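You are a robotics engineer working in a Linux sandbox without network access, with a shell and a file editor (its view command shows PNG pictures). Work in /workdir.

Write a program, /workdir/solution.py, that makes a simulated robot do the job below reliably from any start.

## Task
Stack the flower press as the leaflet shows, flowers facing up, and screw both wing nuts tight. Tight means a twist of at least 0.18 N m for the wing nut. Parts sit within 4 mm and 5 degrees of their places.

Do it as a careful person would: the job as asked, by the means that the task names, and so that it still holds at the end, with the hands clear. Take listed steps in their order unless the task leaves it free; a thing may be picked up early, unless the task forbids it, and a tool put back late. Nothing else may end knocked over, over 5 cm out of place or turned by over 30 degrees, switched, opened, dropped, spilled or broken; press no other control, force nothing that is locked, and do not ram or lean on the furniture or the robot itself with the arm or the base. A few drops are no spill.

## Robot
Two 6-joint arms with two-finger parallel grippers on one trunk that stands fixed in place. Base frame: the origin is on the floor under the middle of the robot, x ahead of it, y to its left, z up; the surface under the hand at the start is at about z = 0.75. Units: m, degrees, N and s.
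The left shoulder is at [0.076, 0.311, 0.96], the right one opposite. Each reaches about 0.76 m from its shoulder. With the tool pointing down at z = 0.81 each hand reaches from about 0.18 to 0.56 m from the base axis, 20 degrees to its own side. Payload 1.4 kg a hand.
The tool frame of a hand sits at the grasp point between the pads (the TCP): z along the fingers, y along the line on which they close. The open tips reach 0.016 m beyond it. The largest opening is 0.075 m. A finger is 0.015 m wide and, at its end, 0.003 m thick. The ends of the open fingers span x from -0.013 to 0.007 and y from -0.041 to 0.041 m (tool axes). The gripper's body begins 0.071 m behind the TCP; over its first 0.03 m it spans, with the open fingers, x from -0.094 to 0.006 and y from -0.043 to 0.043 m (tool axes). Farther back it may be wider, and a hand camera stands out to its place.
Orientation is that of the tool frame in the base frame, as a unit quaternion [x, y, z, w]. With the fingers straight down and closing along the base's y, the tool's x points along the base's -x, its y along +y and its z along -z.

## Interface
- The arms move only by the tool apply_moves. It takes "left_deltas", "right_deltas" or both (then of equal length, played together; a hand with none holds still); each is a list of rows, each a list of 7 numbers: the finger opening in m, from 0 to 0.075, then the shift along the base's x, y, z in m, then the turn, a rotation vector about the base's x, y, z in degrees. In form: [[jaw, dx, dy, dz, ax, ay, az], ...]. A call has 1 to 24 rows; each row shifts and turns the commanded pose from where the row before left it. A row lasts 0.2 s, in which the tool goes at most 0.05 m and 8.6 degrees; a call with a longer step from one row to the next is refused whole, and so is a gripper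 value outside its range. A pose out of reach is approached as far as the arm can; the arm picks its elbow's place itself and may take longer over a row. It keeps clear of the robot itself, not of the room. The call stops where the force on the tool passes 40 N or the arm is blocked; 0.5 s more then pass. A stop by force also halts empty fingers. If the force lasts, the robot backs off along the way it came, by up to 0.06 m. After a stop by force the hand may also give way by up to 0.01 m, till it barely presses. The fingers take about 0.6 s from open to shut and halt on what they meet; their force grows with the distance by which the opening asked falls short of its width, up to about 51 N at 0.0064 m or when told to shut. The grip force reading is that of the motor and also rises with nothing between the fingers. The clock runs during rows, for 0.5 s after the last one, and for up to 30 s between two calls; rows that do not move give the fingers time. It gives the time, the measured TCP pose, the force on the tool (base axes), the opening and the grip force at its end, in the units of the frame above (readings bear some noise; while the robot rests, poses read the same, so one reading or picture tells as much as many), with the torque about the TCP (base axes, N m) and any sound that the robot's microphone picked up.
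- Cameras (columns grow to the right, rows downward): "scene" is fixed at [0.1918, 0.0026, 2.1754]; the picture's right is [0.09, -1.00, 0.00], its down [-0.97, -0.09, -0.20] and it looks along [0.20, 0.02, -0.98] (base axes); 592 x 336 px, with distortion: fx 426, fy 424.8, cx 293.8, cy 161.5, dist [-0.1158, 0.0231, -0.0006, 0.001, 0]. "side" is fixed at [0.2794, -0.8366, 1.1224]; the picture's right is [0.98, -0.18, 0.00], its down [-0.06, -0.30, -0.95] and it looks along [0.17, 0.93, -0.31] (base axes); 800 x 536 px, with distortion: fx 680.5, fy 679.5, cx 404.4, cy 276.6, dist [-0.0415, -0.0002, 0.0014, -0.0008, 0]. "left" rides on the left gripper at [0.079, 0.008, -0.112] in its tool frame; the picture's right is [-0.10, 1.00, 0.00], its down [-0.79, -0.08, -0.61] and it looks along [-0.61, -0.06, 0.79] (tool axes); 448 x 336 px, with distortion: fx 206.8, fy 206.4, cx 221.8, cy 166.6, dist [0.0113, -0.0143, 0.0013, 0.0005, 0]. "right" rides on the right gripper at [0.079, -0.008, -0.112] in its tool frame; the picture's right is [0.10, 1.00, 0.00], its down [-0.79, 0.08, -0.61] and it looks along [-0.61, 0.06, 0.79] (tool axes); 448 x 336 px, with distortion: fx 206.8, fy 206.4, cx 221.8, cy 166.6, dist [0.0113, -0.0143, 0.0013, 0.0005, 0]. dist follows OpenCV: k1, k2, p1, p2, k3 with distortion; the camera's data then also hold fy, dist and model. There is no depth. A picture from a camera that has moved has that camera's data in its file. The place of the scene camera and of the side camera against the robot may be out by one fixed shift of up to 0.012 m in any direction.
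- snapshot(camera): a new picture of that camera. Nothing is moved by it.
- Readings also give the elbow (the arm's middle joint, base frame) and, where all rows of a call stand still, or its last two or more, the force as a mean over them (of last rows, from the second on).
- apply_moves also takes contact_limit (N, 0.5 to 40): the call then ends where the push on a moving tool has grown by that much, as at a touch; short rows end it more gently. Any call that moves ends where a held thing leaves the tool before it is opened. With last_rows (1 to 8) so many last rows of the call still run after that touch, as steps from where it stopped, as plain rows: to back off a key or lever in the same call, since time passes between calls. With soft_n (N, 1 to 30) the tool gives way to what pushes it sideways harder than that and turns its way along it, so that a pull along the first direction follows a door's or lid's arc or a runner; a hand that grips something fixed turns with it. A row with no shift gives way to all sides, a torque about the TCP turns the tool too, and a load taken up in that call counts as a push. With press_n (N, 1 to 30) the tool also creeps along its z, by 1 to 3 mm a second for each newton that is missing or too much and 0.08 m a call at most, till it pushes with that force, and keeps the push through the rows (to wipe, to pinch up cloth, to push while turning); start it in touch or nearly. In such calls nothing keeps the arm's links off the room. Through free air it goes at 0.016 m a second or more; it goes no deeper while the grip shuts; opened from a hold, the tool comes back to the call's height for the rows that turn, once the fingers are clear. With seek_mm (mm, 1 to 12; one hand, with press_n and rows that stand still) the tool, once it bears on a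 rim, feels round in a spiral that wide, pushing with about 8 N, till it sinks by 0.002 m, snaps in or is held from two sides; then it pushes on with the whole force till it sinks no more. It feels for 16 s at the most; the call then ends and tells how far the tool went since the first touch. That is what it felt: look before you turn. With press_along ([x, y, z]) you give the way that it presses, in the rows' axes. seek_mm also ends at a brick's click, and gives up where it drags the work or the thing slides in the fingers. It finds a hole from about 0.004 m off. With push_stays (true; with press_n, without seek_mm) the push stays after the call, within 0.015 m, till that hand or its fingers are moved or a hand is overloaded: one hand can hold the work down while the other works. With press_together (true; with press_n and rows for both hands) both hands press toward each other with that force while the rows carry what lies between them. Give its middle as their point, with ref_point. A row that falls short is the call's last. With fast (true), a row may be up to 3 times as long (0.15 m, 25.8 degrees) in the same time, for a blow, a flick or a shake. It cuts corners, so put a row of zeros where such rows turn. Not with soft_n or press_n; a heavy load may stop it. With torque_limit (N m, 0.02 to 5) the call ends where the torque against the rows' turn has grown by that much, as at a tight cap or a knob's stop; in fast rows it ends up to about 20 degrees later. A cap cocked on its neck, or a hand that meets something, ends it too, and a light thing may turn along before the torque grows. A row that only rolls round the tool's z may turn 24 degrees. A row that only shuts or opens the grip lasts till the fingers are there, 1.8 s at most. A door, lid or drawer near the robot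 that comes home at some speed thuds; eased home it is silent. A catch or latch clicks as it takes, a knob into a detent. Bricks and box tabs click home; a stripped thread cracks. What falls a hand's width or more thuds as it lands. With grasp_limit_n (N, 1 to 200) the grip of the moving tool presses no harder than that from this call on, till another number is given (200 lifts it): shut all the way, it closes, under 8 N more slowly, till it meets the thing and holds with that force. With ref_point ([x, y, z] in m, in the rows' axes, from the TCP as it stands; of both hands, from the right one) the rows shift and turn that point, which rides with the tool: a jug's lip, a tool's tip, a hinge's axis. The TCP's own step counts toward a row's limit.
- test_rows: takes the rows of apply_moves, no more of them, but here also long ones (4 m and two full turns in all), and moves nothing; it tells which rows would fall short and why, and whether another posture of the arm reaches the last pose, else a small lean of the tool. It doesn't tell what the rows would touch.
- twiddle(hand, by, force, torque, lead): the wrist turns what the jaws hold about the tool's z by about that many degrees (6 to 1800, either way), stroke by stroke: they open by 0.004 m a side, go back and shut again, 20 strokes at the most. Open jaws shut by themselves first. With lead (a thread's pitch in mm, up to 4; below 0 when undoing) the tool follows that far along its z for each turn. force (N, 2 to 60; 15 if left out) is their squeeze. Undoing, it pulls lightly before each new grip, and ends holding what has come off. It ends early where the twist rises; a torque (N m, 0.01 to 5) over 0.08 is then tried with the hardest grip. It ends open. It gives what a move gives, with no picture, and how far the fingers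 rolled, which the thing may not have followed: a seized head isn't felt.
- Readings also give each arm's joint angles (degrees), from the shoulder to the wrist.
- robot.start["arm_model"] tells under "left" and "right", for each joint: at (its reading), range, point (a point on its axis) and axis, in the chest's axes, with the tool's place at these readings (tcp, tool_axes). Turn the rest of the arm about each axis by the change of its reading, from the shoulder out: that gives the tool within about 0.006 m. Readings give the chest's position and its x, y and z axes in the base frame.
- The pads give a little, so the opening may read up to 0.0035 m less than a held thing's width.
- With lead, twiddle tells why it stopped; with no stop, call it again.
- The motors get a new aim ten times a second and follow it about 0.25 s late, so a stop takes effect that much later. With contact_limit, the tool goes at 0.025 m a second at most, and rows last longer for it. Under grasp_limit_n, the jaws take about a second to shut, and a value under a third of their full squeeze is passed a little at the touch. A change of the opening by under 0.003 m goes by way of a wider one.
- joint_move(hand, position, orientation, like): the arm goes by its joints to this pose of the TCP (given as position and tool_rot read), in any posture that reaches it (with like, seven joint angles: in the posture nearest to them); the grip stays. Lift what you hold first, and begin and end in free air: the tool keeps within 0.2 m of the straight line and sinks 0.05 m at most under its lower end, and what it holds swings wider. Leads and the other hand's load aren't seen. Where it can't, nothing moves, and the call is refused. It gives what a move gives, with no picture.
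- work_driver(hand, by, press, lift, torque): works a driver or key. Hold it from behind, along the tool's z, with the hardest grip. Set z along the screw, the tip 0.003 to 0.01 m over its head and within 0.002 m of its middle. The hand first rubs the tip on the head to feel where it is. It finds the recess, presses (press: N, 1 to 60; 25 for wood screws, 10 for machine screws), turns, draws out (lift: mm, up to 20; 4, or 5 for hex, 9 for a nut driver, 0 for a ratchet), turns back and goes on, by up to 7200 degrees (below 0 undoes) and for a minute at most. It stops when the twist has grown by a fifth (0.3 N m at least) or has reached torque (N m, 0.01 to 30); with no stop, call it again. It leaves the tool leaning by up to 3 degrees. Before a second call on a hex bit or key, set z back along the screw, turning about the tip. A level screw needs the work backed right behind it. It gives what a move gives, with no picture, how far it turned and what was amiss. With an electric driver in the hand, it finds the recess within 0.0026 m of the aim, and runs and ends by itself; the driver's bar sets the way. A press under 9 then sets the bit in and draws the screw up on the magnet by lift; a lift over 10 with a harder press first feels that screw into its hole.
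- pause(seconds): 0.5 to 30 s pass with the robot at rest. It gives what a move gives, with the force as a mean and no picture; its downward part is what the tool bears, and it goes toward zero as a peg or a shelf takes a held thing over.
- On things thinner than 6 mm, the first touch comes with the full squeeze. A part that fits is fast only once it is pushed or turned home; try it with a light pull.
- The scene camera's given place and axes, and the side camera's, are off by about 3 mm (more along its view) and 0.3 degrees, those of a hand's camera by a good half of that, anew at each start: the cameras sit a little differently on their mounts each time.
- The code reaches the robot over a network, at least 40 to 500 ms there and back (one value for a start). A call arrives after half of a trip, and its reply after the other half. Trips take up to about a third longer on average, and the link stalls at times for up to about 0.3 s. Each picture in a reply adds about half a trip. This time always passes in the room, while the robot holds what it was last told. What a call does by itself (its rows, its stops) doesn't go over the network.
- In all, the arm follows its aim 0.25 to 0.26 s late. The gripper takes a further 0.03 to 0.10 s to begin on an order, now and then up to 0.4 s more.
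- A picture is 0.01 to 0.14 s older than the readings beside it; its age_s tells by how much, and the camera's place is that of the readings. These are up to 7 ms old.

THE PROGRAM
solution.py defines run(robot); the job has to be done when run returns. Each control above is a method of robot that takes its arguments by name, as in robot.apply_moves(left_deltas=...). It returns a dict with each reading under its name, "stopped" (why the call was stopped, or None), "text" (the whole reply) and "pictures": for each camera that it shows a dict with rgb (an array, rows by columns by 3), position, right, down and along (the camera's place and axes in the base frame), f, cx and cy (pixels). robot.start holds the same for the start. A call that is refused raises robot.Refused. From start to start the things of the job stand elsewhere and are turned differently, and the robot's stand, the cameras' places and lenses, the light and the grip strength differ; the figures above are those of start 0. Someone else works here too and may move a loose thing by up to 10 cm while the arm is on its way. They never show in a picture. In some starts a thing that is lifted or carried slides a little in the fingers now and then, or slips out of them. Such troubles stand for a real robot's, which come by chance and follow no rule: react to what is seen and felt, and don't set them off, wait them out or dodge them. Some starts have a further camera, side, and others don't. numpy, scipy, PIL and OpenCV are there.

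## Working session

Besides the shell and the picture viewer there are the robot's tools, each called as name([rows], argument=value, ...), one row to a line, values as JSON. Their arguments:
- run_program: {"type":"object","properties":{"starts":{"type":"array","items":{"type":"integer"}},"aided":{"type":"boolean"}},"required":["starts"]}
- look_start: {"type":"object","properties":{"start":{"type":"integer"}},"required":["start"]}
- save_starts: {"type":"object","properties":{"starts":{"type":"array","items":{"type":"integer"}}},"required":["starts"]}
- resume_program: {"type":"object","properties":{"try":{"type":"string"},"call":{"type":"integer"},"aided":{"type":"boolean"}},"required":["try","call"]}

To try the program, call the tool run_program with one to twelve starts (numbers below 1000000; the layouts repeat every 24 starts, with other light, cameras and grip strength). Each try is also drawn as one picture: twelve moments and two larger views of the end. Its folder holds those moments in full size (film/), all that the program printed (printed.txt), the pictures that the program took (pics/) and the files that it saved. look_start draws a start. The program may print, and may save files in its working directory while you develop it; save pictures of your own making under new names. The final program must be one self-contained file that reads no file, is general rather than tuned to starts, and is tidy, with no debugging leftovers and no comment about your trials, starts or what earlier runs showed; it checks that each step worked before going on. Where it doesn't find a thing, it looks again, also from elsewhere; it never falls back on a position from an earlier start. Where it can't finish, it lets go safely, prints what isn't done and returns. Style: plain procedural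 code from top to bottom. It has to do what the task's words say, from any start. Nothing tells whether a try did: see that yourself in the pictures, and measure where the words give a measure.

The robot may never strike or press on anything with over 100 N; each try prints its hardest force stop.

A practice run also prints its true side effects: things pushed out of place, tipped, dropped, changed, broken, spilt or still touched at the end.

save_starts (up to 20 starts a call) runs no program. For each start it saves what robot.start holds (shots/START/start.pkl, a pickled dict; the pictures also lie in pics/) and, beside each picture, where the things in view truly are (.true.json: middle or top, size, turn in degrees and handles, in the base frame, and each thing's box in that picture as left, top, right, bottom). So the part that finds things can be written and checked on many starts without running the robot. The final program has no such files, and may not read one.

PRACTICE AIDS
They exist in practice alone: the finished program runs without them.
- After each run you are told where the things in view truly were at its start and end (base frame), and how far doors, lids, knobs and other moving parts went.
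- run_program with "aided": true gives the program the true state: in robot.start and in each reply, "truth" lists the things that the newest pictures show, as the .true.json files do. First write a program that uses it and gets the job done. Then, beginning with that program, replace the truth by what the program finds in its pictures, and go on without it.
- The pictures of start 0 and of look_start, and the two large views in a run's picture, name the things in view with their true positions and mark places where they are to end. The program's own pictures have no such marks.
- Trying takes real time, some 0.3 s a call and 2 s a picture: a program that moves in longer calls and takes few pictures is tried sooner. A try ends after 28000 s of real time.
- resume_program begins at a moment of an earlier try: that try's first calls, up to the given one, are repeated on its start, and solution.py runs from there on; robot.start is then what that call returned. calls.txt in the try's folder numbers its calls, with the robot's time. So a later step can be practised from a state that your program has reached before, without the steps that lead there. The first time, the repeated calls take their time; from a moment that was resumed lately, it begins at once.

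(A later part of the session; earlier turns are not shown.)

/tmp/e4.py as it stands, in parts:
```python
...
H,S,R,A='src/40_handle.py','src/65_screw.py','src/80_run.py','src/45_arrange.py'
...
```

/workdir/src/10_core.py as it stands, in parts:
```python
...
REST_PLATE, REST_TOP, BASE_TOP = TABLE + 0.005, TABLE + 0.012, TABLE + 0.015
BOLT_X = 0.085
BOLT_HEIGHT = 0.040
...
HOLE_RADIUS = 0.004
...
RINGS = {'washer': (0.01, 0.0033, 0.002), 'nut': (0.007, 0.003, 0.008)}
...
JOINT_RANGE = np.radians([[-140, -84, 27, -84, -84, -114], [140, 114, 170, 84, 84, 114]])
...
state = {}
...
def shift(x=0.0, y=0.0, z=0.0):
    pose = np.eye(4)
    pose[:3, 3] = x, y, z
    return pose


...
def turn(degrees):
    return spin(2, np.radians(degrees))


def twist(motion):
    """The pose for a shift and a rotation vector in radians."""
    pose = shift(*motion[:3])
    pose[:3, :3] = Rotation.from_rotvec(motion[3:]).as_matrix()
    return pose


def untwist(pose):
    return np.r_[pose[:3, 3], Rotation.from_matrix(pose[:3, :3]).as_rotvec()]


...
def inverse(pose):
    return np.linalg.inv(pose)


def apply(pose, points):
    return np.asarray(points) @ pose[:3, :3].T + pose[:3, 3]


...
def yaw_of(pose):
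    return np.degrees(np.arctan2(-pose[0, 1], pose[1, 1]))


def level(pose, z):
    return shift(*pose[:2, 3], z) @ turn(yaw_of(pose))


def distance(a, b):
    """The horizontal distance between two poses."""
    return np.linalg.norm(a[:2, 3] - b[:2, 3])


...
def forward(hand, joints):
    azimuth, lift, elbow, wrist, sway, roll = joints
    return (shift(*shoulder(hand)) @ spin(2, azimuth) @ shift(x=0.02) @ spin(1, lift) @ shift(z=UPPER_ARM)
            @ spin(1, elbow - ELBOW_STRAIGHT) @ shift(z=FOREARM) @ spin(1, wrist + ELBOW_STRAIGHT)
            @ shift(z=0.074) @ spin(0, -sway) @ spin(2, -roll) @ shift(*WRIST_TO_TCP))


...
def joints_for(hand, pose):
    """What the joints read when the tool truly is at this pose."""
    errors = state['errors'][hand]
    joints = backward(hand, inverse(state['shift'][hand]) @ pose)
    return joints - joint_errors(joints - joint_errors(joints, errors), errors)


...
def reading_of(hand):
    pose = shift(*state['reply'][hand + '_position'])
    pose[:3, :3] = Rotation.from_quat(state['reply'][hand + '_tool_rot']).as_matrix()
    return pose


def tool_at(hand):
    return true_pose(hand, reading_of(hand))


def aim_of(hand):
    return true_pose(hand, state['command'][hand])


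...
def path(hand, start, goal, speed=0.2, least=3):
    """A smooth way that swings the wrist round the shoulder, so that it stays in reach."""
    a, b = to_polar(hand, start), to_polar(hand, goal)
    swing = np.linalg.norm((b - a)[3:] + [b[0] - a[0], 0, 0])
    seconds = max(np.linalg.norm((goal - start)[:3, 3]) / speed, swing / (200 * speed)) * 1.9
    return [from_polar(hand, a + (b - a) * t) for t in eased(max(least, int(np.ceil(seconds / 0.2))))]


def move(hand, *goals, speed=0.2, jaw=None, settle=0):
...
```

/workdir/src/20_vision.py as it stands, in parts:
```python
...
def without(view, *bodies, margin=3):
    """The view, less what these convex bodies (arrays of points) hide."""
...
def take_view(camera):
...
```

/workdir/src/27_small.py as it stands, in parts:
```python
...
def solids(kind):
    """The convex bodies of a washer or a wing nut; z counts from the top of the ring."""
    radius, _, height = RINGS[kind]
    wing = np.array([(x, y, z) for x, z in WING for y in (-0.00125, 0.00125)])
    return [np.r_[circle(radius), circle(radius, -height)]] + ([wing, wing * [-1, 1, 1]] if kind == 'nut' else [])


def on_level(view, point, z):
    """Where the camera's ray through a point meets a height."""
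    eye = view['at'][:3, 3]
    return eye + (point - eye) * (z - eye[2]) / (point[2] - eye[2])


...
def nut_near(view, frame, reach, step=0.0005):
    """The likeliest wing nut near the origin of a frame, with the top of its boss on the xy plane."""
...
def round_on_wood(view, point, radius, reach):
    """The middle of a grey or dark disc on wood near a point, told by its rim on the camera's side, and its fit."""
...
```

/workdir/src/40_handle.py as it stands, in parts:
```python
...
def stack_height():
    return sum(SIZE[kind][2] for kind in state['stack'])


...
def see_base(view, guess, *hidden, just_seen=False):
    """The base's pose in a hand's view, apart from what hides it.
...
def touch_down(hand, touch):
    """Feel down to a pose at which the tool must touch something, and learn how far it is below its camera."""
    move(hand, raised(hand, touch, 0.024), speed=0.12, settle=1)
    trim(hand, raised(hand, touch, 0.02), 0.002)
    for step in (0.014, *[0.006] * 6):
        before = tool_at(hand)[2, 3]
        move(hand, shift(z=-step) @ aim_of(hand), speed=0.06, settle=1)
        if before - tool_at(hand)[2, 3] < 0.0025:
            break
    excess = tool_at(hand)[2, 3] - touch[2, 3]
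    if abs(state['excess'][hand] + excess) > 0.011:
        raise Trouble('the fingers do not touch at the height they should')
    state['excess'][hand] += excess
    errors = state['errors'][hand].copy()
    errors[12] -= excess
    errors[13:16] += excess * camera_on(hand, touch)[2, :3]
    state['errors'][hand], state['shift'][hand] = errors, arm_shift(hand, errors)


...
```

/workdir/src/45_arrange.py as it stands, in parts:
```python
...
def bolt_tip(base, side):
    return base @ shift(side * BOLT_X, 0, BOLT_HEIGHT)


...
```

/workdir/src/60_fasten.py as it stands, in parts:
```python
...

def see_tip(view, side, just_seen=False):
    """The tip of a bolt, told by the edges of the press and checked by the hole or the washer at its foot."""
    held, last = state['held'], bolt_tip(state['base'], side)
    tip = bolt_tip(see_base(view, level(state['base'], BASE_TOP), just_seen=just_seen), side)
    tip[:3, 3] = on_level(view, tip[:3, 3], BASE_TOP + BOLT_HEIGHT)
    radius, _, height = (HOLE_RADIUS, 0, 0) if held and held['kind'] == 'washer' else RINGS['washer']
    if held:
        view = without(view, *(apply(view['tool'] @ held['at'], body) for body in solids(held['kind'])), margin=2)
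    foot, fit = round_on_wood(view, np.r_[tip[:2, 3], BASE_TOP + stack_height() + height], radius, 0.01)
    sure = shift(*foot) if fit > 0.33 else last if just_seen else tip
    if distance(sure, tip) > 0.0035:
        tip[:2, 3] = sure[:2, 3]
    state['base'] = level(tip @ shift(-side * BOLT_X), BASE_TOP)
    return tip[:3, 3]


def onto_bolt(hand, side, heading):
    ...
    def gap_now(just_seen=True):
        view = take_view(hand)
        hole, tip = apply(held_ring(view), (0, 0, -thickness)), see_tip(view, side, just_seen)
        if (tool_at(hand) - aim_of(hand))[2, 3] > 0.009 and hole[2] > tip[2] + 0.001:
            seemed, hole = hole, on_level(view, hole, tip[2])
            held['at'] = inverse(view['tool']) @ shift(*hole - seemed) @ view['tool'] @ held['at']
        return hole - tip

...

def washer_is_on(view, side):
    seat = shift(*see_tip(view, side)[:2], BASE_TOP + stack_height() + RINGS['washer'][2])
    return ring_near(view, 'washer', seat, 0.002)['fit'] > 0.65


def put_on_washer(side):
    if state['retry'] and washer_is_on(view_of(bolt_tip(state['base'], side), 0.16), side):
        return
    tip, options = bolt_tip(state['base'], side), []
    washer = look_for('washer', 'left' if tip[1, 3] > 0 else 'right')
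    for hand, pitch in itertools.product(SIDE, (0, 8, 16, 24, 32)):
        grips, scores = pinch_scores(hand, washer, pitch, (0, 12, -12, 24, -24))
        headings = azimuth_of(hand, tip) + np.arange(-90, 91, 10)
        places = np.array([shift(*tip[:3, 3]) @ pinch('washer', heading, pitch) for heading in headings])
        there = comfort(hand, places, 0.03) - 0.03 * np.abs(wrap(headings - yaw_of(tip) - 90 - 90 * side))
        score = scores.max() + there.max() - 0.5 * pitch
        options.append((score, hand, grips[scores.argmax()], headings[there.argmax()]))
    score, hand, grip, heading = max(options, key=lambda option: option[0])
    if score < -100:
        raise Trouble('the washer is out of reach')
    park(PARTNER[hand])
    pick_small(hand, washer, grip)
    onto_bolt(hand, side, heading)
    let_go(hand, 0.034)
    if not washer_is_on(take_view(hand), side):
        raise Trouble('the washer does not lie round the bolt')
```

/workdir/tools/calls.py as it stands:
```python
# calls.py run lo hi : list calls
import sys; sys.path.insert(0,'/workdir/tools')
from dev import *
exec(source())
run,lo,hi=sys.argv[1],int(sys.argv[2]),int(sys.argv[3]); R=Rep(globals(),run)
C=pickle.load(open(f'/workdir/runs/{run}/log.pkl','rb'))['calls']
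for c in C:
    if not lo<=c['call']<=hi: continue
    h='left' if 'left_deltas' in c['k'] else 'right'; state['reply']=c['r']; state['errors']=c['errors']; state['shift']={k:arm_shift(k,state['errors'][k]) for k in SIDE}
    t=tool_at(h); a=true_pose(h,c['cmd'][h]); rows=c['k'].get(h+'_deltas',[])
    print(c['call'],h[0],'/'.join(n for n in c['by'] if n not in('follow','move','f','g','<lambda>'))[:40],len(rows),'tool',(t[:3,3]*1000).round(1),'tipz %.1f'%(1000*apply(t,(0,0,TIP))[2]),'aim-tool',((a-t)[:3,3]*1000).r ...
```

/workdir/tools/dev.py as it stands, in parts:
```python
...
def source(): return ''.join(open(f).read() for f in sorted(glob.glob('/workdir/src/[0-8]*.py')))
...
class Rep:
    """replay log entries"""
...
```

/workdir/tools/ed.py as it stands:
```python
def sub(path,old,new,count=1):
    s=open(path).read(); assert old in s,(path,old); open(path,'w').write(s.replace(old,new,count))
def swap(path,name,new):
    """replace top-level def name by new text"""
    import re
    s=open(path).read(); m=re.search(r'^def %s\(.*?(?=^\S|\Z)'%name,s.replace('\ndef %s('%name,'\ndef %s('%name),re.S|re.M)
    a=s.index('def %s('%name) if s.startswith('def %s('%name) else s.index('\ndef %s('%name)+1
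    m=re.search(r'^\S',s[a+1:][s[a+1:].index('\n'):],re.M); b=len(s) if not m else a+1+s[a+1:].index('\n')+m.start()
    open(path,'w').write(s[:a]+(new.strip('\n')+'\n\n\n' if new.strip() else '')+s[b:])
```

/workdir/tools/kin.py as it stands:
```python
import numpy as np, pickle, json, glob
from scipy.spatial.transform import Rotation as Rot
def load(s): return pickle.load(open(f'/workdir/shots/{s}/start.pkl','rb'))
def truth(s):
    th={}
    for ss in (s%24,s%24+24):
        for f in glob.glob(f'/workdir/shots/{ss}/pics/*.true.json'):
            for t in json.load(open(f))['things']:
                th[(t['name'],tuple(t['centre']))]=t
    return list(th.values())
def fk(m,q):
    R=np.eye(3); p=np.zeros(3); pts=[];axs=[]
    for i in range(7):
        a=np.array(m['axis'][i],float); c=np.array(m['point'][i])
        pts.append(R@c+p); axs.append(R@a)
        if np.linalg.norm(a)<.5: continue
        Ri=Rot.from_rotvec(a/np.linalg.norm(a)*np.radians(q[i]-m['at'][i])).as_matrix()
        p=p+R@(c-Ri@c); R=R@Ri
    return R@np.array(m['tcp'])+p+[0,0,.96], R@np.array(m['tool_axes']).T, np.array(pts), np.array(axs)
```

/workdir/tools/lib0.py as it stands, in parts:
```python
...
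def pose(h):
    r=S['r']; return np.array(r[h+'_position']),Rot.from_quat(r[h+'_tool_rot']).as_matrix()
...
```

```bash
cd /workdir; python3 tools/calls.py 037_start45 750 764 | cut -c1-175; python3 tools/calls.py 037_start45 794 814 | awk 'NR%3==0' | cut -c1-175; python3 - <<'E'
import sys; sys.path.insert(0,'/workdir/tools')
from dev import *
exec(source())
L=pickle.load(open(f'runs/037_start45/log.pkl','rb'))['log']
print([(e['call'],*[(bolt_tip(e['extra']['base'],s)[:2,3]*1000).round().astype(int).tolist() for s in (-1,1)]) for e in L if 596<e['call']<856 and e['tag']=='take_nut'])
E
python3 tools/zoom.py 037_start45 3 70 737 750 814-816 829 854
```

```text
751 r close_on/grasp/take_nut/screw_down 4 tool [463.5 -37.9 841.5] tipz 825.5 aim-tool [-3.5  1.3 -1. ] yaw 125.6 [0.2 0. ] w 0.0298 F [-5.8, -3.8, -0.1] 
752 r steer/trim/close_on/grasp/take_nut 4 tool [461.7 -36.1 838.6] tipz 822.6 aim-tool [-4.4  0.5 -2.9] yaw 125.7 [ 0.2 -0. ] w 0.0298 F [0.2, -0.2, 0.4] 
753 r steer/trim/close_on/grasp/take_nut 4 tool [459.3 -37.9 832.5] tipz 816.5 aim-tool [-3.4  1.9  0.7] yaw 125.8 [0.2 0.4] w 0.0298 F [2.1, 0.2, 0.3] 
754 r steer/trim/close_on/grasp/take_nut 4 tool [459.7 -37.  833.6] tipz 817.6 aim-tool [-3.2  2.   2. ] yaw 125.8 [0.2 0.2] w 0.0298 F [0.4, -1.1, 0.7] 
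755 r steer/close_on/grasp/take_nut/screw_down 4 tool [460.3 -34.5 824.6] tipz 808.6 aim-tool [-3.5 -0.1 -5.1] yaw 125.9 [-0.2 -0.7] w 0.0298 F [-0.6, -0.5, 0.9] 
756 r steer/trim/close_on/grasp/take_nut 4 tool [459.2 -35.  817.6] tipz 801.6 aim-tool [-2.7 -1.3 -4.6] yaw 125.9 [-0.2 -0.4] w 0.0298 F [3.8, 3.0, 0.1] 
757 r steer/trim/close_on/grasp/take_nut 4 tool [458.7 -36.8 814.2] tipz 798.2 aim-tool [-1.6 -0.8 -2.1] yaw 125.8 [-0.3  0.1] w 0.0298 F [-6.0, -5.7, 0.5] 
758 r steer/trim/close_on/grasp/take_nut 4 tool [461.1 -37.2 816. ] tipz 800.0 aim-tool [-2.9 -0.3 -2.1] yaw 125.5 [-0.2 -0.1] w 0.0298 F [-1.5, -0.1, 0.4] 
759 r set_jaw/close_on/grasp/take_nut/screw_do 1 tool [459.7 -38.2 816. ] tipz 800.0 aim-tool [-1.6  0.7 -2.1] yaw 125.5 [-0.3  0.4] w 0.0128 F [-1.2, -2.0, -0.2] 
760 r bear_on/stroke/stroke/screw_down/run 9 tool [458.2 -37.5 812.7] tipz 796.7 aim-tool [-24.7 -13.3 -35.6] yaw 125.7 [0.2 1.2] w 0.0128 F [-0.8, 0.7, 11.1] 
761 r stroke/stroke/screw_down/run/run 23 tool [464.5 -35.6 816.6] tipz 800.6 aim-tool [-27.2 -22.4 -40.9] yaw 115.4 [-0.5  0.2] w 0.0128 F [6.0, 4.5, 2.0] stopped in row 3 (r
762 r bear_on/tighten/tighten/screw_down/run 9 tool [459.8 -35.9 807.2] tipz 791.2 aim-tool [-48.8 -25.2 -68.6] yaw 116.0 [-0.1  1.1] w 0.0128 F [1.3, 1.2, 23.7] 
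763 r tighten/tighten/screw_down/run/run 3 tool [461.1 -35.9 807.7] tipz 791.7 aim-tool [-48.2 -24.3 -69.1] yaw 113.8 [-0.2  1.1] w 0.0128 F [-0.1, 0.6, 21.9] 
764 r tighten/tighten/screw_down/run/run 3 tool [461.2 -35.8 807.4] tipz 791.4 aim-tool [-46.4 -23.7 -68.9] yaw 110.1 [-0.5  1.1] w 0.0128 F [1.0, 1.1, 22.3] 
796 r tighten/tighten/screw_down/run/run 3 tool [458.6 -41.  804.4] tipz 788.5 aim-tool [-33.8 -38.6 -64.4] yaw -16.0 [3.2 0.3] w 0.0122 F [3.1, 3.6, 22.6] 
799 r tighten/tighten/screw_down/run/run 3 tool [458.1 -46.3 804.4] tipz 788.5 aim-tool [-38.6 -36.8 -64.1] yaw -28.0 [3.5 0.3] w 0.0122 F [3.7, 1.6, 22.7] 
802 r tighten/tighten/screw_down/run/run 3 tool [456.2 -50.2 804.2] tipz 788.3 aim-tool [-42.6 -36.2 -63.7] yaw -40.4 [3.7 0.1] w 0.0122 F [3.2, 1.3, 24.4] 
805 r tighten/tighten/screw_down/run/run 3 tool [454.6 -52.7 804.3] tipz 788.4 aim-tool [-47.3 -36.5 -63.6] yaw -52.2 [4.2 0.1] w 0.0123 F [4.1, 0.7, 24.3] 
808 r tighten/tighten/screw_down/run/run 3 tool [453.  -55.4 804. ] tipz 788.1 aim-tool [-52.1 -36.2 -63.1] yaw -64.5 [4.6 0.4] w 0.0123 F [4.0, 0.4, 23.6] 
811 r tighten/tighten/screw_down/run/run 3 tool [451.3 -58.2 803.7] tipz 787.8 aim-tool [-56.6 -35.1 -62.8] yaw -77.0 [4.9 0.3] w 0.0123 F [3.9, -1.1, 24.5] 
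814 r take_nut/screw_down/run/run/<module> 24 tool [452.  -41.6 830.7] tipz 814.7 aim-tool [7.6 4.8 6.8] yaw 72.7 [-0.1  1.5] w 0.0501 F [8.0, 5.0, -0.7] 
[(609, [432, -53], [490, 107]), (622, [431, -49], [489, 111]), (633, [434, -49], [490, 111]), (648, [436, -48], [491, 112]), (661, [439, -47], [492, 114]), (674, [441, -46], [494, 116]), (687, [443, -45], [495, 117]), (699, [445, -43], [496, 119]), (712, [448, -42], [497, 120]), (725, [451, -41], [499, 123]), (737, [455, -40], [500, 124]), (750, [457, -38], [501, 126]), (816, [459, -36], [502, 129]), (829, [460, -57], [573, 70])]
```

View /workdir/view/a.png

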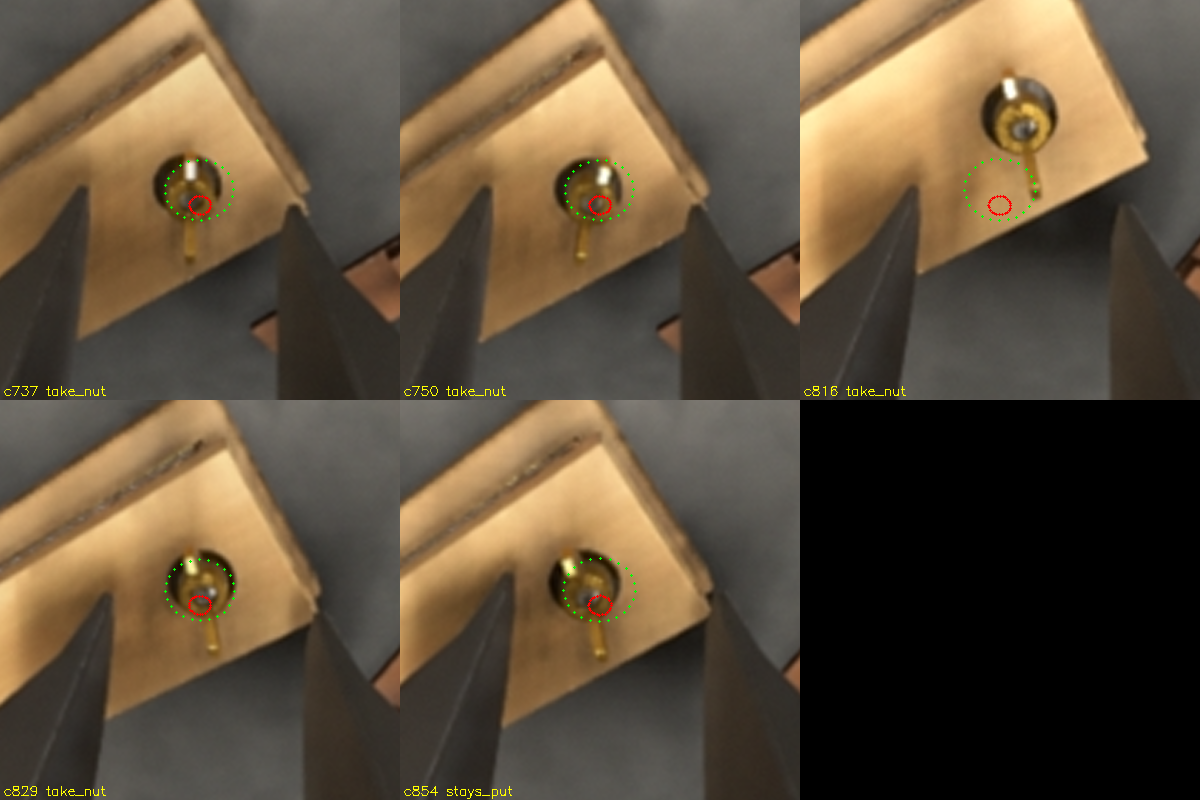

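```bash
cd /workdir; sed -n '660,662p' runs/037_start44/calls.txt | cut -c1-400; python3 - <<'E'
import sys; sys.path.insert(0,'/workdir/tools')
from dev import *
exec(source())
R=Rep(globals(),'037_start44'); C=pickle.load(open('runs/037_start44/log.pkl','rb'))['calls']
acc={4:np.zeros(3),3:np.zeros(3),5:np.zeros(3)}; n=0
for c in C:
    if c['call']<560 or c['call']>1100 or 'left_deltas' not in c['k']: continue
    rows=np.float64(c['k']['left_deltas'])[:,1:4]
    for d in acc: acc[d]+=(rows.round(d)-rows).sum(0)
    if c['by'][1:3]==['move','travel'] and c['r']['left_position'][2]>.83:
        n+=1
        if n%5==0: print(c['call'],((np.array(c['r']['left_position'])-c['cmd']['left'][:3,3])*1000).round(1),{d:(a*1000).round(1).tolist() for d,a in acc.items()})
E
sed -n '/^\[1378/,$p' runs/037_start42/say.txt | cut -c1-140; python3 tools/calls.py 037_start42 1424 1450 | cut -c1-170 | awk 'NR%2'
```

```text
660 1153.8 s apply_moves
661 1153.8 s snapshot
662 1157.5 s apply_moves
569 [ 0.2  3.3 -2.5] {4: [-0.5, -0.2, 0.1], 3: [3.2, 1.8, -0.8], 5: [-0.0, -0.0, -0.0]}
596 [-0.1  2.9  1.2] {4: [-0.3, -0.9, -0.7], 3: [4.3, 2.3, 0.9], 5: [-0.1, -0.1, -0.1]}
687 [ 0.8  3.  50.5] {4: [1.2, -0.5, -0.9], 3: [-3.4, -1.6, 0.1], 5: [0.0, -0.1, 0.0]}
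710 [1.1 2.2 0.6] {4: [1.0, 0.1, -2.1], 3: [-2.5, -3.6, -0.1], 5: [0.1, -0.2, 0.0]}
801 [ 3.3  4.6 -2.5] {4: [1.9, 1.6, -2.5], 3: [3.2, -4.2, 5.9], 5: [0.2, -0.2, 0.1]}
810 [2.9 4.9 1.8] {4: [2.2, 1.7, -2.1], 3: [3.7, -4.3, 7.5], 5: [0.1, -0.2, 0.1]}
904 [ 3.5  6.4 24.9] {4: [3.1, 3.2, -3.2], 3: [1.2, -8.1, 9.9], 5: [0.2, -0.2, 0.1]}
912 [ 4.2  6.7 -4.8] {4: [3.0, 3.3, -3.3], 3: [0.2, -8.2, 14.3], 5: [0.2, -0.2, 0.1]}
992 [ 6.6  7.6 48.2] {4: [3.1, 4.6, -3.6], 3: [-0.1, -7.7, 12.2], 5: [0.3, -0.3, 0.2]}
1015 [ 2.5  5.  -1.2] {4: [2.8, 4.3, -4.2], 3: [-5.4, -11.0, 13.2], 5: [0.3, -0.3, 0.2]}
1059 [ 3.3  6.7 41.1] {4: [3.3, 4.6, -5.3], 3: [-0.9, -11.2, 20.8], 5: [0.3, -0.4, 0.2]}
[1378 2714s]  ring-tip [-1.5, -0.1, 7.9] fit 0.94 held [1.3, -0.5, 8.1] lag [-2.6, 2.6, 14.6]
[1378 2714s] TROUBLE the nut does not go on the bolt
[1387 2734s] touch left excess 4.8 lag [-2.4, 0.7, 11.9]
[1403 2763s] small left nut ('0.87', [460.5, 57.6, 803.0], 60, None)
[1409 2776s] small left nut None
[1420 2808s] small left nut ('0.94', [247.0, 65.5, 758.0], 168, None)
[1422 2813s] small left nut None
[1424 2818s] small left nut ('0.95', [247.0, 65.5, 758.0], 168, None)
[1424 2818s] pick left [36.  5.  0.]
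[1426 2821s] small left nut ('0.97', [248.0, 65.0, 758.0], 168, None)
[1432 2830s] touch left excess 0.1 lag [-2.6, 1.1, 19.0]
[1434 2832s] small left nut ('0.97', [247.0, 65.0, 758.0], 168, None)
[1438 2839s] width 0.0127
[1441 2848s]  ring-tip [-4.7, -0.5, 56.0] fit 0.96 held [-2.8, -1.0, 8.8] lag [-4.3, 1.2, 17.8]
[1450 2863s] TROUBLE the fingers do not touch at the height they should
[1450 2863s] GAVE UP
1425 l travel/pick_small/pick_small/put_on_nut/ 11 tool [241.6  67.7 821.1] tipz 805.2 aim-tool [  3.4  -1.8 -10.5] yaw -12.2 [5.5 1.1] w 0.0304 F [-0.3, -0.3, 0.3] 
1428 l steer/trim/touch_down/touch_down/pick_sm 4 tool [245.8  66.  788. ] tipz 772.1 aim-tool [ 3.  -1.6 -8.6] yaw -12.1 [5.4 0.1] w 0.0304 F [0.0, 0.0, 0.6] 
1430 l touch_down/touch_down/pick_small/pick_sm 4 tool [245.6  66.  769. ] tipz 753.1 aim-tool [ 3.1 -1.5 -9.7] yaw -12.0 [5.2 0.1] w 0.0304 F [0.0, 0.3, 0.6] 
1432 l touch_down/touch_down/pick_small/pick_sm 4 tool [246.1  65.6 766.4] tipz 750.4 aim-tool [  2.6  -1.1 -19. ] yaw -12.0 [5.2 0.1] w 0.0304 F [-0.8, 0.9, 4.3] 
1435 l close_on/grasp/pick_small/pick_small/put 4 tool [242.4  67.  808.8] tipz 792.9 aim-tool [  2.6  -1.6 -18.5] yaw -12.3 [5.4 0.7] w 0.0304 F [0.1, -0.1, 0.7] 
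1437 l set_jaw/close_on/grasp/pick_small/pick_s 1 tool [244.8  64.5 766.5] tipz 750.6 aim-tool [  2.8  -0.7 -17.7] yaw -12.0 [5.  0.3] w 0.0127 F [-0.3, 0.5, 1.4] 
1439 l travel/onto_bolt/put_on_nut/screw_down 24 tool [472.8 162.2 876.1] tipz 860.1 aim-tool [ 47.3  48.  -24.6] yaw 62.7 [5.1 0.7] w 0.0125 F [-4.4, 1.2, -1.6] 
1442 l touch_down/touch_down/onto_bolt/put_on_n 6 tool [500.3 181.7 902.4] tipz 886.5 aim-tool [ 4.4 -3.8 -8.8] yaw 79.2 [5.2 2.1] w 0.0125 F [0.3, 0.3, -1.2] 
1444 l touch_down/touch_down/onto_bolt/put_on_n 4 tool [504.3 178.4 883.4] tipz 867.4 aim-tool [  4.   -3.5 -14.1] yaw 79.3 [5.1 0.5] w 0.0125 F [-1.7, 1.1, -0.2] 
1446 l touch_down/touch_down/onto_bolt/put_on_n 4 tool [504.  178.  873.3] tipz 857.3 aim-tool [  4.3  -3.1 -16. ] yaw 79.1 [5.1 0.3] w 0.0125 F [-0.5, 0.2, 0.3] 
1448 l touch_down/touch_down/onto_bolt/put_on_n 4 tool [504.6 177.8 862.9] tipz 847.0 aim-tool [  3.7  -2.9 -17.7] yaw 79.1 [5.2 0. ] w 0.0125 F [0.1, -0.4, 0.1] 
1450 l touch_down/touch_down/onto_bolt/put_on_n 4 tool [504.8 177.2 851.2] tipz 835.3 aim-tool [  3.5  -2.3 -18. ] yaw 79.1 [5.2 0. ] w 0.0125 F [-0.1, -0.1, 0.2] 
```

```bash
cd /workdir; python3 tools/zoom.py 037_start44 3 45 1373-1395; sed -n '/^\[1344/,/^\[1400/p' runs/037_start44/say.txt | cut -c1-140|head -24; python3 tools/calls.py 037_start44 1372 1386 | cut -c1-170
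```

```text
[1344 2411s] checkpoint 14
[1349 2425s] small right nut ('0.96', [387.0, -11.0, 758.0], 24, None)
[1351 2432s] pick left [66. 10.  0.]
[1354 2440s] small left nut ('0.91', [387.5, -12.0, 758.0], 24, None)
[1361 2450s] touch left excess 2.3 lag [-4.8, 2.0, 3.9]
[1363 2452s] small left nut ('0.91', [388.5, -12.5, 758.0], 30, None)
[1370 2462s] width 0.0128
[1373 2468s]  ring-tip [-7.0, 6.1, 33.8] fit 0.94 held [-0.5, 0.3, 9.6] lag [-5.9, 1.6, -4.3]
[1377 2474s] touch left excess 3.9 lag [-5.5, 3.2, -4.2]
[1379 2476s]  ring-tip [-2.1, 7.3, 25.2] fit 0.95 held [-3.9, -0.0, 10.2] lag [-4.1, 2.0, -3.2]
[1381 2479s]  ring-tip [-4.9, 4.2, 8.6] fit 0.94 held [-4.4, -0.0, 10.3] lag [-7.7, 4.5, -8.4]
[1383 2483s]  ring-tip [2.7, 0.6, 3.1] fit 0.95 held [-4.7, -0.5, 10.3] lag [-5.1, 4.2, -2.2]
[1385 2494s] stroke False z [817.4, 815.2, 807.5] yaw -89 M [0.03, 0.01, 0.05] F [4.3, -0.8, 5.8] w 0.0128 []
[1390 2505s]  nut on bolt 0.29 [-4.0, 4.0] 88
[1392 2510s]  nut on bolt -0.01 [-4.0, 4.0] -49
[1410 2550s] small left nut None
[1420 2578s] small left nut None
[1463 2687s] small left nut None
[1465 2690s] small left nut None
[1489 2753s] TROUBLE no loose nut is to be seen
[1489 2753s] GAVE UP
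1372 l travel/onto_bolt/put_on_nut/screw_down 2 tool [559.  192.1 848.1] tipz 832.4 aim-tool [ 5.9 -1.6  4.3] yaw 78.3 [9.7 2.1] w 0.0128 F [0.1, -0.4, 0.0] 
1374 l touch_down/touch_down/onto_bolt/put_on_n 4 tool [553.  191.6 837.2] tipz 821.4 aim-tool [ 7.5 -4.2  9.2] yaw 78.6 [9.6 2.5] w 0.0128 F [2.6, 0.1, -0.3] 
1375 l steer/trim/touch_down/touch_down/onto_bo 4 tool [560.3 188.3 841.8] tipz 826.1 aim-tool [ 6.1 -4.3  8.8] yaw 78.3 [10.   0.2] w 0.0128 F [-0.4, 0.9, 0.2] 
1376 l touch_down/touch_down/onto_bolt/put_on_n 4 tool [558.8 187.8 827.4] tipz 811.6 aim-tool [ 7.6 -3.8  9.2] yaw 78.2 [10.1  0.5] w 0.0128 F [2.7, -0.5, -0.5] 
1377 l touch_down/touch_down/onto_bolt/put_on_n 4 tool [560.9 187.2 826.3] tipz 810.6 aim-tool [ 5.5 -3.2  4.2] yaw 78.2 [10. -0.] w 0.0128 F [0.4, 0.9, -0.4] 
1378 l onto_bolt/put_on_nut/screw_down/run 7 tool [560.7 188.4 839.2] tipz 823.4 aim-tool [ 4.1 -2.   3.2] yaw 78.6 [9.9 1.2] w 0.0128 F [-5.9, 1.1, -1.8] 
1380 l peck/find_bolt/onto_bolt/put_on_nut/scre 13 tool [559.4 183.7 822.8] tipz 807.0 aim-tool [ 7.7 -4.5  8.4] yaw 78.7 [10.   2.6] w 0.0128 F [-0.8, 0.6, -0.4] 
1382 l peck/find_bolt/onto_bolt/put_on_nut/scre 14 tool [567.3 179.1 817.4] tipz 801.6 aim-tool [ 5.1 -4.2  2.2] yaw 78.8 [10.   1.8] w 0.0128 F [2.6, -0.5, 1.6] 
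1384 l bear_on/stroke/stroke/put_on_nut/screw_d 9 tool [565.9 181.5 815.4] tipz 799.6 aim-tool [ -8.5   0.  -17. ] yaw 79.4 [9.7 2.4] w 0.0128 F [-8.8, 3.1, 5.5] 
1385 l stroke/stroke/put_on_nut/screw_down/run 23 tool [560.7 195.1 815.2] tipz 799.5 aim-tool [ -9.9  -2.6 -16.8] yaw -100.9 [9.5 3.9] w 0.0128 F [4.3, -0.8, 5.8] 
1386 l bear_on/release_nut/put_on_nut/screw_dow 9 tool [559.9 195.1 816.8] tipz 801.1 aim-tool [ 0.8 -0.  -1.6] yaw -100.6 [9.4 6.5] w 0.0128 F [0.8, -0.4, 1.3] 
```

View /workdir/view/a.png

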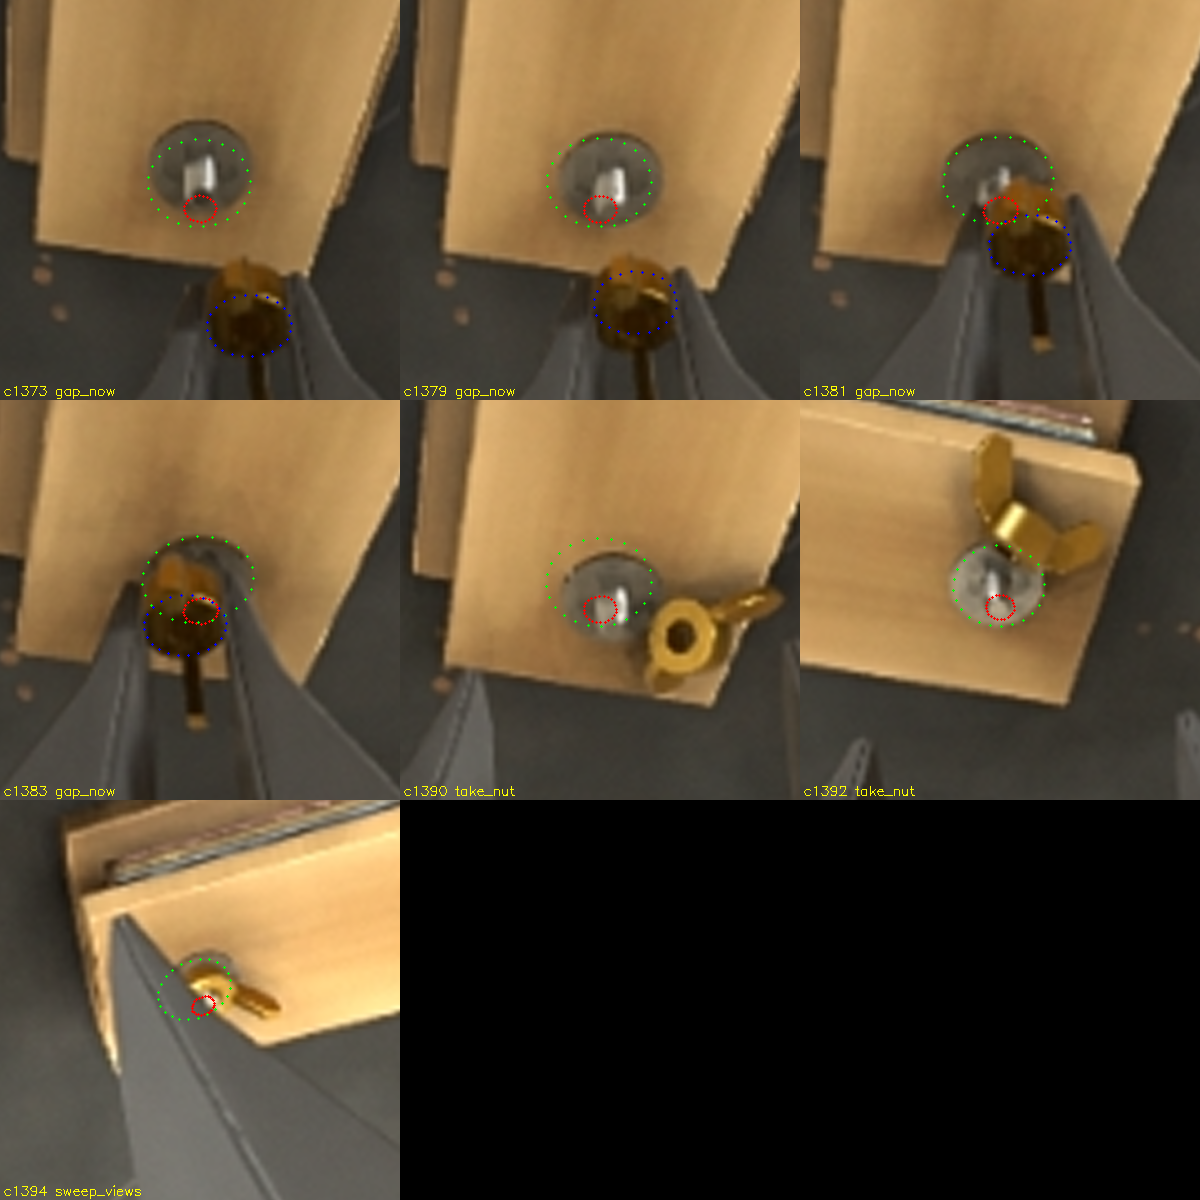

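```bash
cd /workdir; cp -r src /tmp/src_037; python3 - <<'E'
import sys; sys.path.insert(0,'tools')
from ed import *
p='src/10_core.py'
swap(p,'follow','''
def rows_to(hand, goal):
    """The rows that take the command to a pose. They are rounded as the robot rounds them, so that the two keep step."""
    def way_left():
        command = state['command'][hand]
        return np.r_[(goal - command)[:3, 3], np.degrees(untwist(goal @ inverse(command))[3:])]

    count = int(max(np.linalg.norm(way_left()[:3]) / 0.048, np.linalg.norm(way_left()[3:]) / 8.4)) + 1
    rows = []
    for left in range(count, 0, -1):
        move_by, turn_by = (way_left()[:3] / left).round(4), (way_left()[3:] / left).round(1)
        command = twist(np.r_[0, 0, 0, np.radians(turn_by)]) @ state['command'][hand]
        command[:3, 3] = state['command'][hand][:3, 3] + move_by
        state['command'][hand] = command
        rows.append([state['jaw'][hand], *move_by.tolist(), *turn_by.tolist()])
    return rows


def follow(hand, poses, **options):
    """Play true tool poses, one a row. Returns why the robot stopped early, or None."""
    rows = [row for pose in poses for row in rows_to(hand, forward(hand, np.clip(joints_for(hand, pose), *JOINT_RANGE)))]
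    for first in range(0, len(rows), 24):
        state['reply'] = state['robot'].apply_moves(**{hand + '_deltas': rows[first:first + 24]}, **options)
        if state['reply']['stopped']:
            state['command'][hand] = reading_of(hand)
            break
    return state['reply']['stopped']
''')
p='src/40_handle.py'
sub(p,"""    for step in (0.014, *[0.006] * 6):
        before = tool_at(hand)[2, 3]
        move(hand, shift(z=-step) @ aim_of(hand), speed=0.06, settle=1)
        if before - tool_at(hand)[2, 3] < 0.0025:
            break
    excess = tool_at(hand)[2, 3] - touch[2, 3]
""","""    heights = [np.inf, tool_at(hand)[2, 3]]
    for step in (0.014, *[0.006] * 7):
        move(hand, shift(z=-step) @ aim_of(hand), speed=0.06, settle=1)
        heights.append(tool_at(hand)[2, 3])
        if heights[-3] - heights[-1] < 0.0035:
            break
    excess = heights[-2] - touch[2, 3]
""")
p='src/60_fasten.py'
swap(p,'see_tip','''
def see_tip(view, side, just_seen=False):
    """The tip of a bolt, told by the hole or the washer at its foot. The edges of the press tell where to look."""
    held = state['held']
    tip = bolt_tip(state['base'] if just_seen else see_base(view, level(state['base'], BASE_TOP)), side)
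    tip[:3, 3] = on_level(view, tip[:3, 3], BASE_TOP + BOLT_HEIGHT)
    radius, _, height = (HOLE_RADIUS, 0, 0) if held and held['kind'] == 'washer' else RINGS['washer']
    if held:
        view = without(view, *(apply(view['tool'] @ held['at'], body) for body in solids(held['kind'])), margin=2)
    foot, fit = round_on_wood(view, np.r_[tip[:2, 3], BASE_TOP + stack_height() + height / 2], radius, 0.01)
    if fit > 0.33:
        tip[:2, 3] = foot[:2]
    state['base'] = level(tip @ shift(-side * BOLT_X), BASE_TOP)
    return tip[:3, 3]
''')
sub(p,"> 0.009 and hole[2] > tip[2] + 0.001:","> 0.009 and 0.001 < hole[2] - tip[2] < 0.006:")
sub(p,"""def washer_is_on(view, side):
    seat = shift(*see_tip(view, side)[:2],""","""def washer_is_on(view, side, just_seen=False):
    seat = shift(*see_tip(view, side, just_seen)[:2],""")
sub(p,"if not washer_is_on(take_view(hand), side):","if not washer_is_on(take_view(hand), side, just_seen=True):")
E
cat > tools/z5.py <<'E'
import sys,re; sys.path.insert(0,'/workdir/tools')
from dev import *
exec(source())
for s in sys.argv[1:]:
    R=Rep(globals(),'037_start'+s); rows={}
    for i,e in enumerate(R.L):
        if e['tag'] not in('take_nut','stays_put','put_on_washer'): continue
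        v=R.view(i); hand=v['camera']; b=state['base']; side=min((1,-1),key=lambda s:distance(bolt_tip(b,s),v['tool'])); H=turn(-yaw_of(v['tool']))[:2,:2]
        if e['tag']=='put_on_washer':
            t0=bolt_tip(b,side); print(s,e['call'],'washer on',washer_is_on(v,side,True),'%.1f'%(1000*distance(t0,bolt_tip(state['base'],side)))); continue
        try: edge=on_level(v,bolt_tip(see_base(v,level(b,BASE_TOP)),side)[:3,3],.805); foot=see_tip(v,side)
        except Trouble: print(s,e['call'],'no base'); continue
        n=nut_near(v,shift(*foot[:2],state['nuts'][side]['height']),.004,.00025)
        if n['fit']>.5: rows.setdefault((side,hand),[]).append([*H@(n['at'][:2,3]-edge[:2])*1000,*H@(n['at'][:2,3]-foot[:2])*1000])
    for k,a in rows.items(): a=np.array(a); print(s,k,len(a),'nut-edge,nut-foot mean',a.mean(0).round(1),'sd',a.std(0).round(1),'max',abs(a).max(0).round(1))
E
python3 tools/z5.py 42 43 44 45 46 47; python3 tools/lint.py
```

```text
42 520 washer on True 1.1
42 581 washer on True 0.5
42 (-1, 'left') 14 nut-edge,nut-foot mean [ 2.5 -0.9  1.2 -0.4] sd [0.6 0.3 0.3 0.3] max [3.2 1.2 1.7 1. ]
43 690 washer on True 1.9
43 730 washer on True 0.5
43 (-1, 'right') 15 nut-edge,nut-foot mean [ 0.1 -0.4  0.2 -0.3] sd [0.5 0.4 1.  0.5] max [1.  1.2 2.2 1.2]
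43 (1, 'left') 15 nut-edge,nut-foot mean [ 1.6 -0.8  1.2 -0.3] sd [0.4 0.9 0.7 0.3] max [2.6 1.9 2.1 0.8]
44 611 washer on True 1.4
44 1055 washer on True 1.4
44 (-1, 'left') 14 nut-edge,nut-foot mean [ 1.2 -0.4  1.1 -0.2] sd [1.2 0.8 1.1 0.9] max [2.9 3.1 2.9 3.1]
45 525 washer on True 1.8
45 564 washer on True 0.5
45 816 no base
45 (-1, 'right') 14 nut-edge,nut-foot mean [ 0.3 -0.1  0.1 -0.1] sd [0.6 0.4 1.3 0.4] max [1.1 0.7 2.7 0.7]
46 563 washer on True 0.8
46 607 washer on True 1.0
46 (-1, 'left') 15 nut-edge,nut-foot mean [ 1.8 -0.3  1.   0.4] sd [0.3 0.6 0.7 0.4] max [2.2 1.  1.5 1. ]
46 (1, 'left') 15 nut-edge,nut-foot mean [ 1.  -0.3  0.3 -0.4] sd [0.3 0.4 0.7 0.4] max [1.5 0.8 1.5 0.9]
47 624 washer on True 0.3
47 661 washer on True 0.8
47 (-1, 'left') 16 nut-edge,nut-foot mean [ 1.8 -0.6  0.9 -0.4] sd [0.4 0.3 0.3 0.3] max [2.3 1.1 1.6 1. ]
47 (1, 'left') 15 nut-edge,nut-foot mean [ 0.2 -0.5  1.2 -0.6] sd [0.5 0.3 0.3 0.3] max [1.6 1.2 1.6 1.2]
unused []
long [252, 270] lines 2191
```

```bash
cd /workdir; sed -n '/^\[382/,/^\[545/p' runs/037_start43/say.txt | cut -c1-130 | awk 'NR<14 || (NR>20 && NR<62)'; sed -n '/^\[511/,/^\[540/p' runs/037_start47/say.txt | cut -c1-130 | head -12
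```

```text
[382 799s] checkpoint 09
[387 813s] plan left spacer r 0.534 score -6.4 [-93.  -0.   8.]
[390 822s] look left spacer ('1.00', [-0.4, -1.3, 0.6, 0.3, 0.0, -0.17])
[404 848s] own [[1.2, -87.4, 30.6], [0.9, -87.6, 39.2]] lag [0.4, -1.9, -0.5]
[406 852s] own [[2.2, 0.4, 25.7], [1.8, 0.4, 36.0]] lag [0.2, -2.7, 2.7]
[407 852s]    far [[2.4, 0.5, 26.0], [2.2, 0.4, 33.9]] []
[409 855s] own [[-1.1, 0.2, 13.7], [-1.6, 0.7, 26.9]] lag [0.6, -2.0, 3.6]
[411 858s] own [[-2.9, 2.2, 7.1], [-3.3, 2.6, 19.7]] lag [2.3, -0.7, 4.6]
[413 862s] own [[-0.2, -0.4, -7.5], [-0.6, 0.2, 4.7]] lag [2.2, -0.6, 4.0]
[414 862s] own [[-0.1, -0.5, -7.6], [-0.6, -0.1, 4.3]] lag [2.2, -0.6, 4.0]
[415 862s]    far [[-0.1, -0.4, -7.6], [-0.4, 0.7, 2.4]] []
[418 867s] own [[0.6, -0.3, -13.9], [0.1, -0.6, -0.5]] lag [1.8, -0.5, 9.8]
[419 867s]    far [[0.6, -0.4, -13.5], [0.3, 0.1, -2.5]] []
[432 880s]    far [[0.8, -0.2, -13.7], [0.5, 0.2, -3.4]] []
[434 883s] own [[0.8, -0.2, -14.0], [0.3, -0.3, -0.5]] lag [1.7, -2.0, 18.2]
[435 883s]    far [[0.8, -0.2, -14.2], [0.5, 0.2, -3.6]] []
[437 886s] own [[0.8, -0.2, -14.0], [0.3, -0.2, -0.6]] lag [1.9, -1.7, 23.7]
[438 886s]    far [[0.9, -0.2, -14.3], [0.5, 0.2, -3.6]] []
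[440 889s] own [[0.9, -0.1, -13.9], [0.3, -0.3, -0.2]] lag [1.9, -1.8, 8.5]
[441 889s]    far [[0.9, -0.2, -14.1], [0.6, 0.1, -3.5]] []
[444 893s] own [[0.9, -0.1, -13.9], [0.3, -0.3, -0.1]] lag [2.2, -2.0, 14.1]
[445 893s]    far [[0.9, -0.1, -14.1], [0.6, 0.0, -3.6]] []
[447 896s] own [[0.9, -0.1, -14.1], [0.4, -0.4, -0.3]] lag [2.2, -1.9, 19.6]
[448 896s]    far [[0.9, -0.1, -14.3], [0.6, -0.0, -3.8]] []
[450 898s] own [[1.0, -0.1, -14.3], [0.5, -0.2, -0.4]] lag [2.3, -2.0, 24.9]
[451 898s]    far [[1.0, -0.2, -14.1], [0.7, 0.1, -3.8]] []
[453 901s] own [[0.9, -0.1, -14.0], [0.4, -0.2, -0.0]] lag [2.8, -1.3, 10.2]
[454 901s]    far [[0.9, -0.2, -14.3], [0.6, -0.0, -3.8]] []
[457 906s] own [[1.0, -0.0, -14.1], [0.5, -0.2, -0.3]] lag [2.4, -2.4, 15.2]
[458 906s]    far [[1.0, 0.0, -14.5], [0.7, -0.3, -4.0]] []
[460 908s] own [[1.1, -0.0, -14.3], [0.5, -0.3, -0.3]] lag [2.4, -2.5, 20.4]
[461 908s]    far [[1.1, -0.0, -14.5], [0.8, -0.3, -4.0]] []
[463 911s] own [[1.0, 0.1, -14.3], [0.5, -0.5, -0.2]] lag [2.4, -2.6, 25.5]
[464 911s]    far [[1.0, 0.0, -14.1], [0.7, -0.3, -4.2]] []
[466 914s] own [[1.0, 0.2, -14.0], [0.4, -0.3, 0.5]] lag [2.7, -2.9, 10.4]
[467 914s]    far [[1.0, 0.2, -14.4], [0.7, -0.5, -4.1]] []
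[470 919s] own [[1.0, 0.2, -14.0], [0.4, -0.5, 0.4]] lag [2.8, -3.5, 15.6]
[471 919s]    far [[0.9, 0.1, -14.0], [0.6, -0.4, -4.4]] []
[473 922s] own [[1.0, 0.2, -14.2], [0.4, -0.6, 0.0]] lag [2.9, -3.3, 21.5]
[474 922s]    far [[1.0, 0.1, -14.4], [0.7, -0.5, -4.1]] []
[476 924s] own [[1.1, 0.3, -14.3], [0.5, -0.6, 0.0]] lag [3.0, -3.2, 26.8]
[477 924s]    far [[1.1, 0.2, -14.0], [0.8, -0.5, -4.0]] []
[479 928s] own [[1.0, 0.3, -14.0], [0.4, -0.6, 0.5]] lag [3.2, -3.2, 11.5]
[480 928s]    far [[1.0, 0.3, -13.8], [0.7, -0.4, -4.0]] []
[483 932s] own [[1.0, 0.3, -14.2], [0.4, -0.8, 0.3]] lag [3.3, -4.3, 17.3]
[484 932s]    far [[1.0, 0.2, -13.8], [0.7, -0.4, -4.0]] []
[486 935s] own [[1.1, 0.3, -14.2], [0.4, -0.8, 0.3]] lag [3.5, -4.1, 23.4]
[487 935s]    far [[1.0, 0.2, -14.6], [0.7, -0.5, -4.2]] []
[489 937s] own [[1.1, 0.4, -14.4], [0.4, -0.9, 0.6]] lag [3.5, -4.2, 28.4]
[490 937s]    far [[1.1, 0.2, -14.8], [0.7, -0.4, -4.1]] []
[492 940s] own [[1.0, 0.4, -14.1], [0.3, -0.8, 1.1]] lag [3.7, -4.0, 13.3]
[493 940s]    far [[0.9, 0.1, -14.0], [0.6, -0.2, -4.0]] []
[496 945s] own [[1.0, 0.3, -14.4], [0.4, -0.9, 0.4]] lag [3.7, -5.0, 18.8]
[497 945s]    far [[0.9, 0.1, -14.2], [0.6, -0.4, -3.7]] []
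[511 1072s] checkpoint 10
[516 1089s] plan right board r 0.371 score -10.1 [18. 30. -0.]
[518 1093s] look right board ('1.00', [0.4, -0.6, -3.2, 0.21, 0.07, -0.03])
[523 1102s] TROUBLE the fingers missed the plate
[532 1115s] plan right board r 0.374 score -9.5 [14. 30. -0.]
[534 1120s] look right board ('1.00', [0.7, -0.2, -3.3, -0.3, 0.09, -0.01])
[549 1149s] own [[-5.2, 82.1, 23.8], [-5.3, 80.9, 29.7]] lag [0.5, -2.5, -3.4]
[551 1153s] own [[2.1, 4.4, 24.5], [1.7, 3.4, 35.2]] lag [-1.7, -0.2, -3.6]
[552 1153s]    far [[2.2, 4.3, 24.7], [1.9, 4.0, 34.8]] []
[554 1156s] own [[0.2, -0.9, 15.4], [-0.2, -0.6, 26.8]] lag [-0.7, 0.1, -1.6]
[556 1160s] own [[-1.0, 0.3, 5.8], [-1.4, 0.4, 16.8]] lag [-1.4, -0.5, -2.3]
[558 1164s] own [[0.5, -0.7, -6.3], [0.1, -0.5, 5.1]] lag [-1.2, 0.3, -1.2]
```

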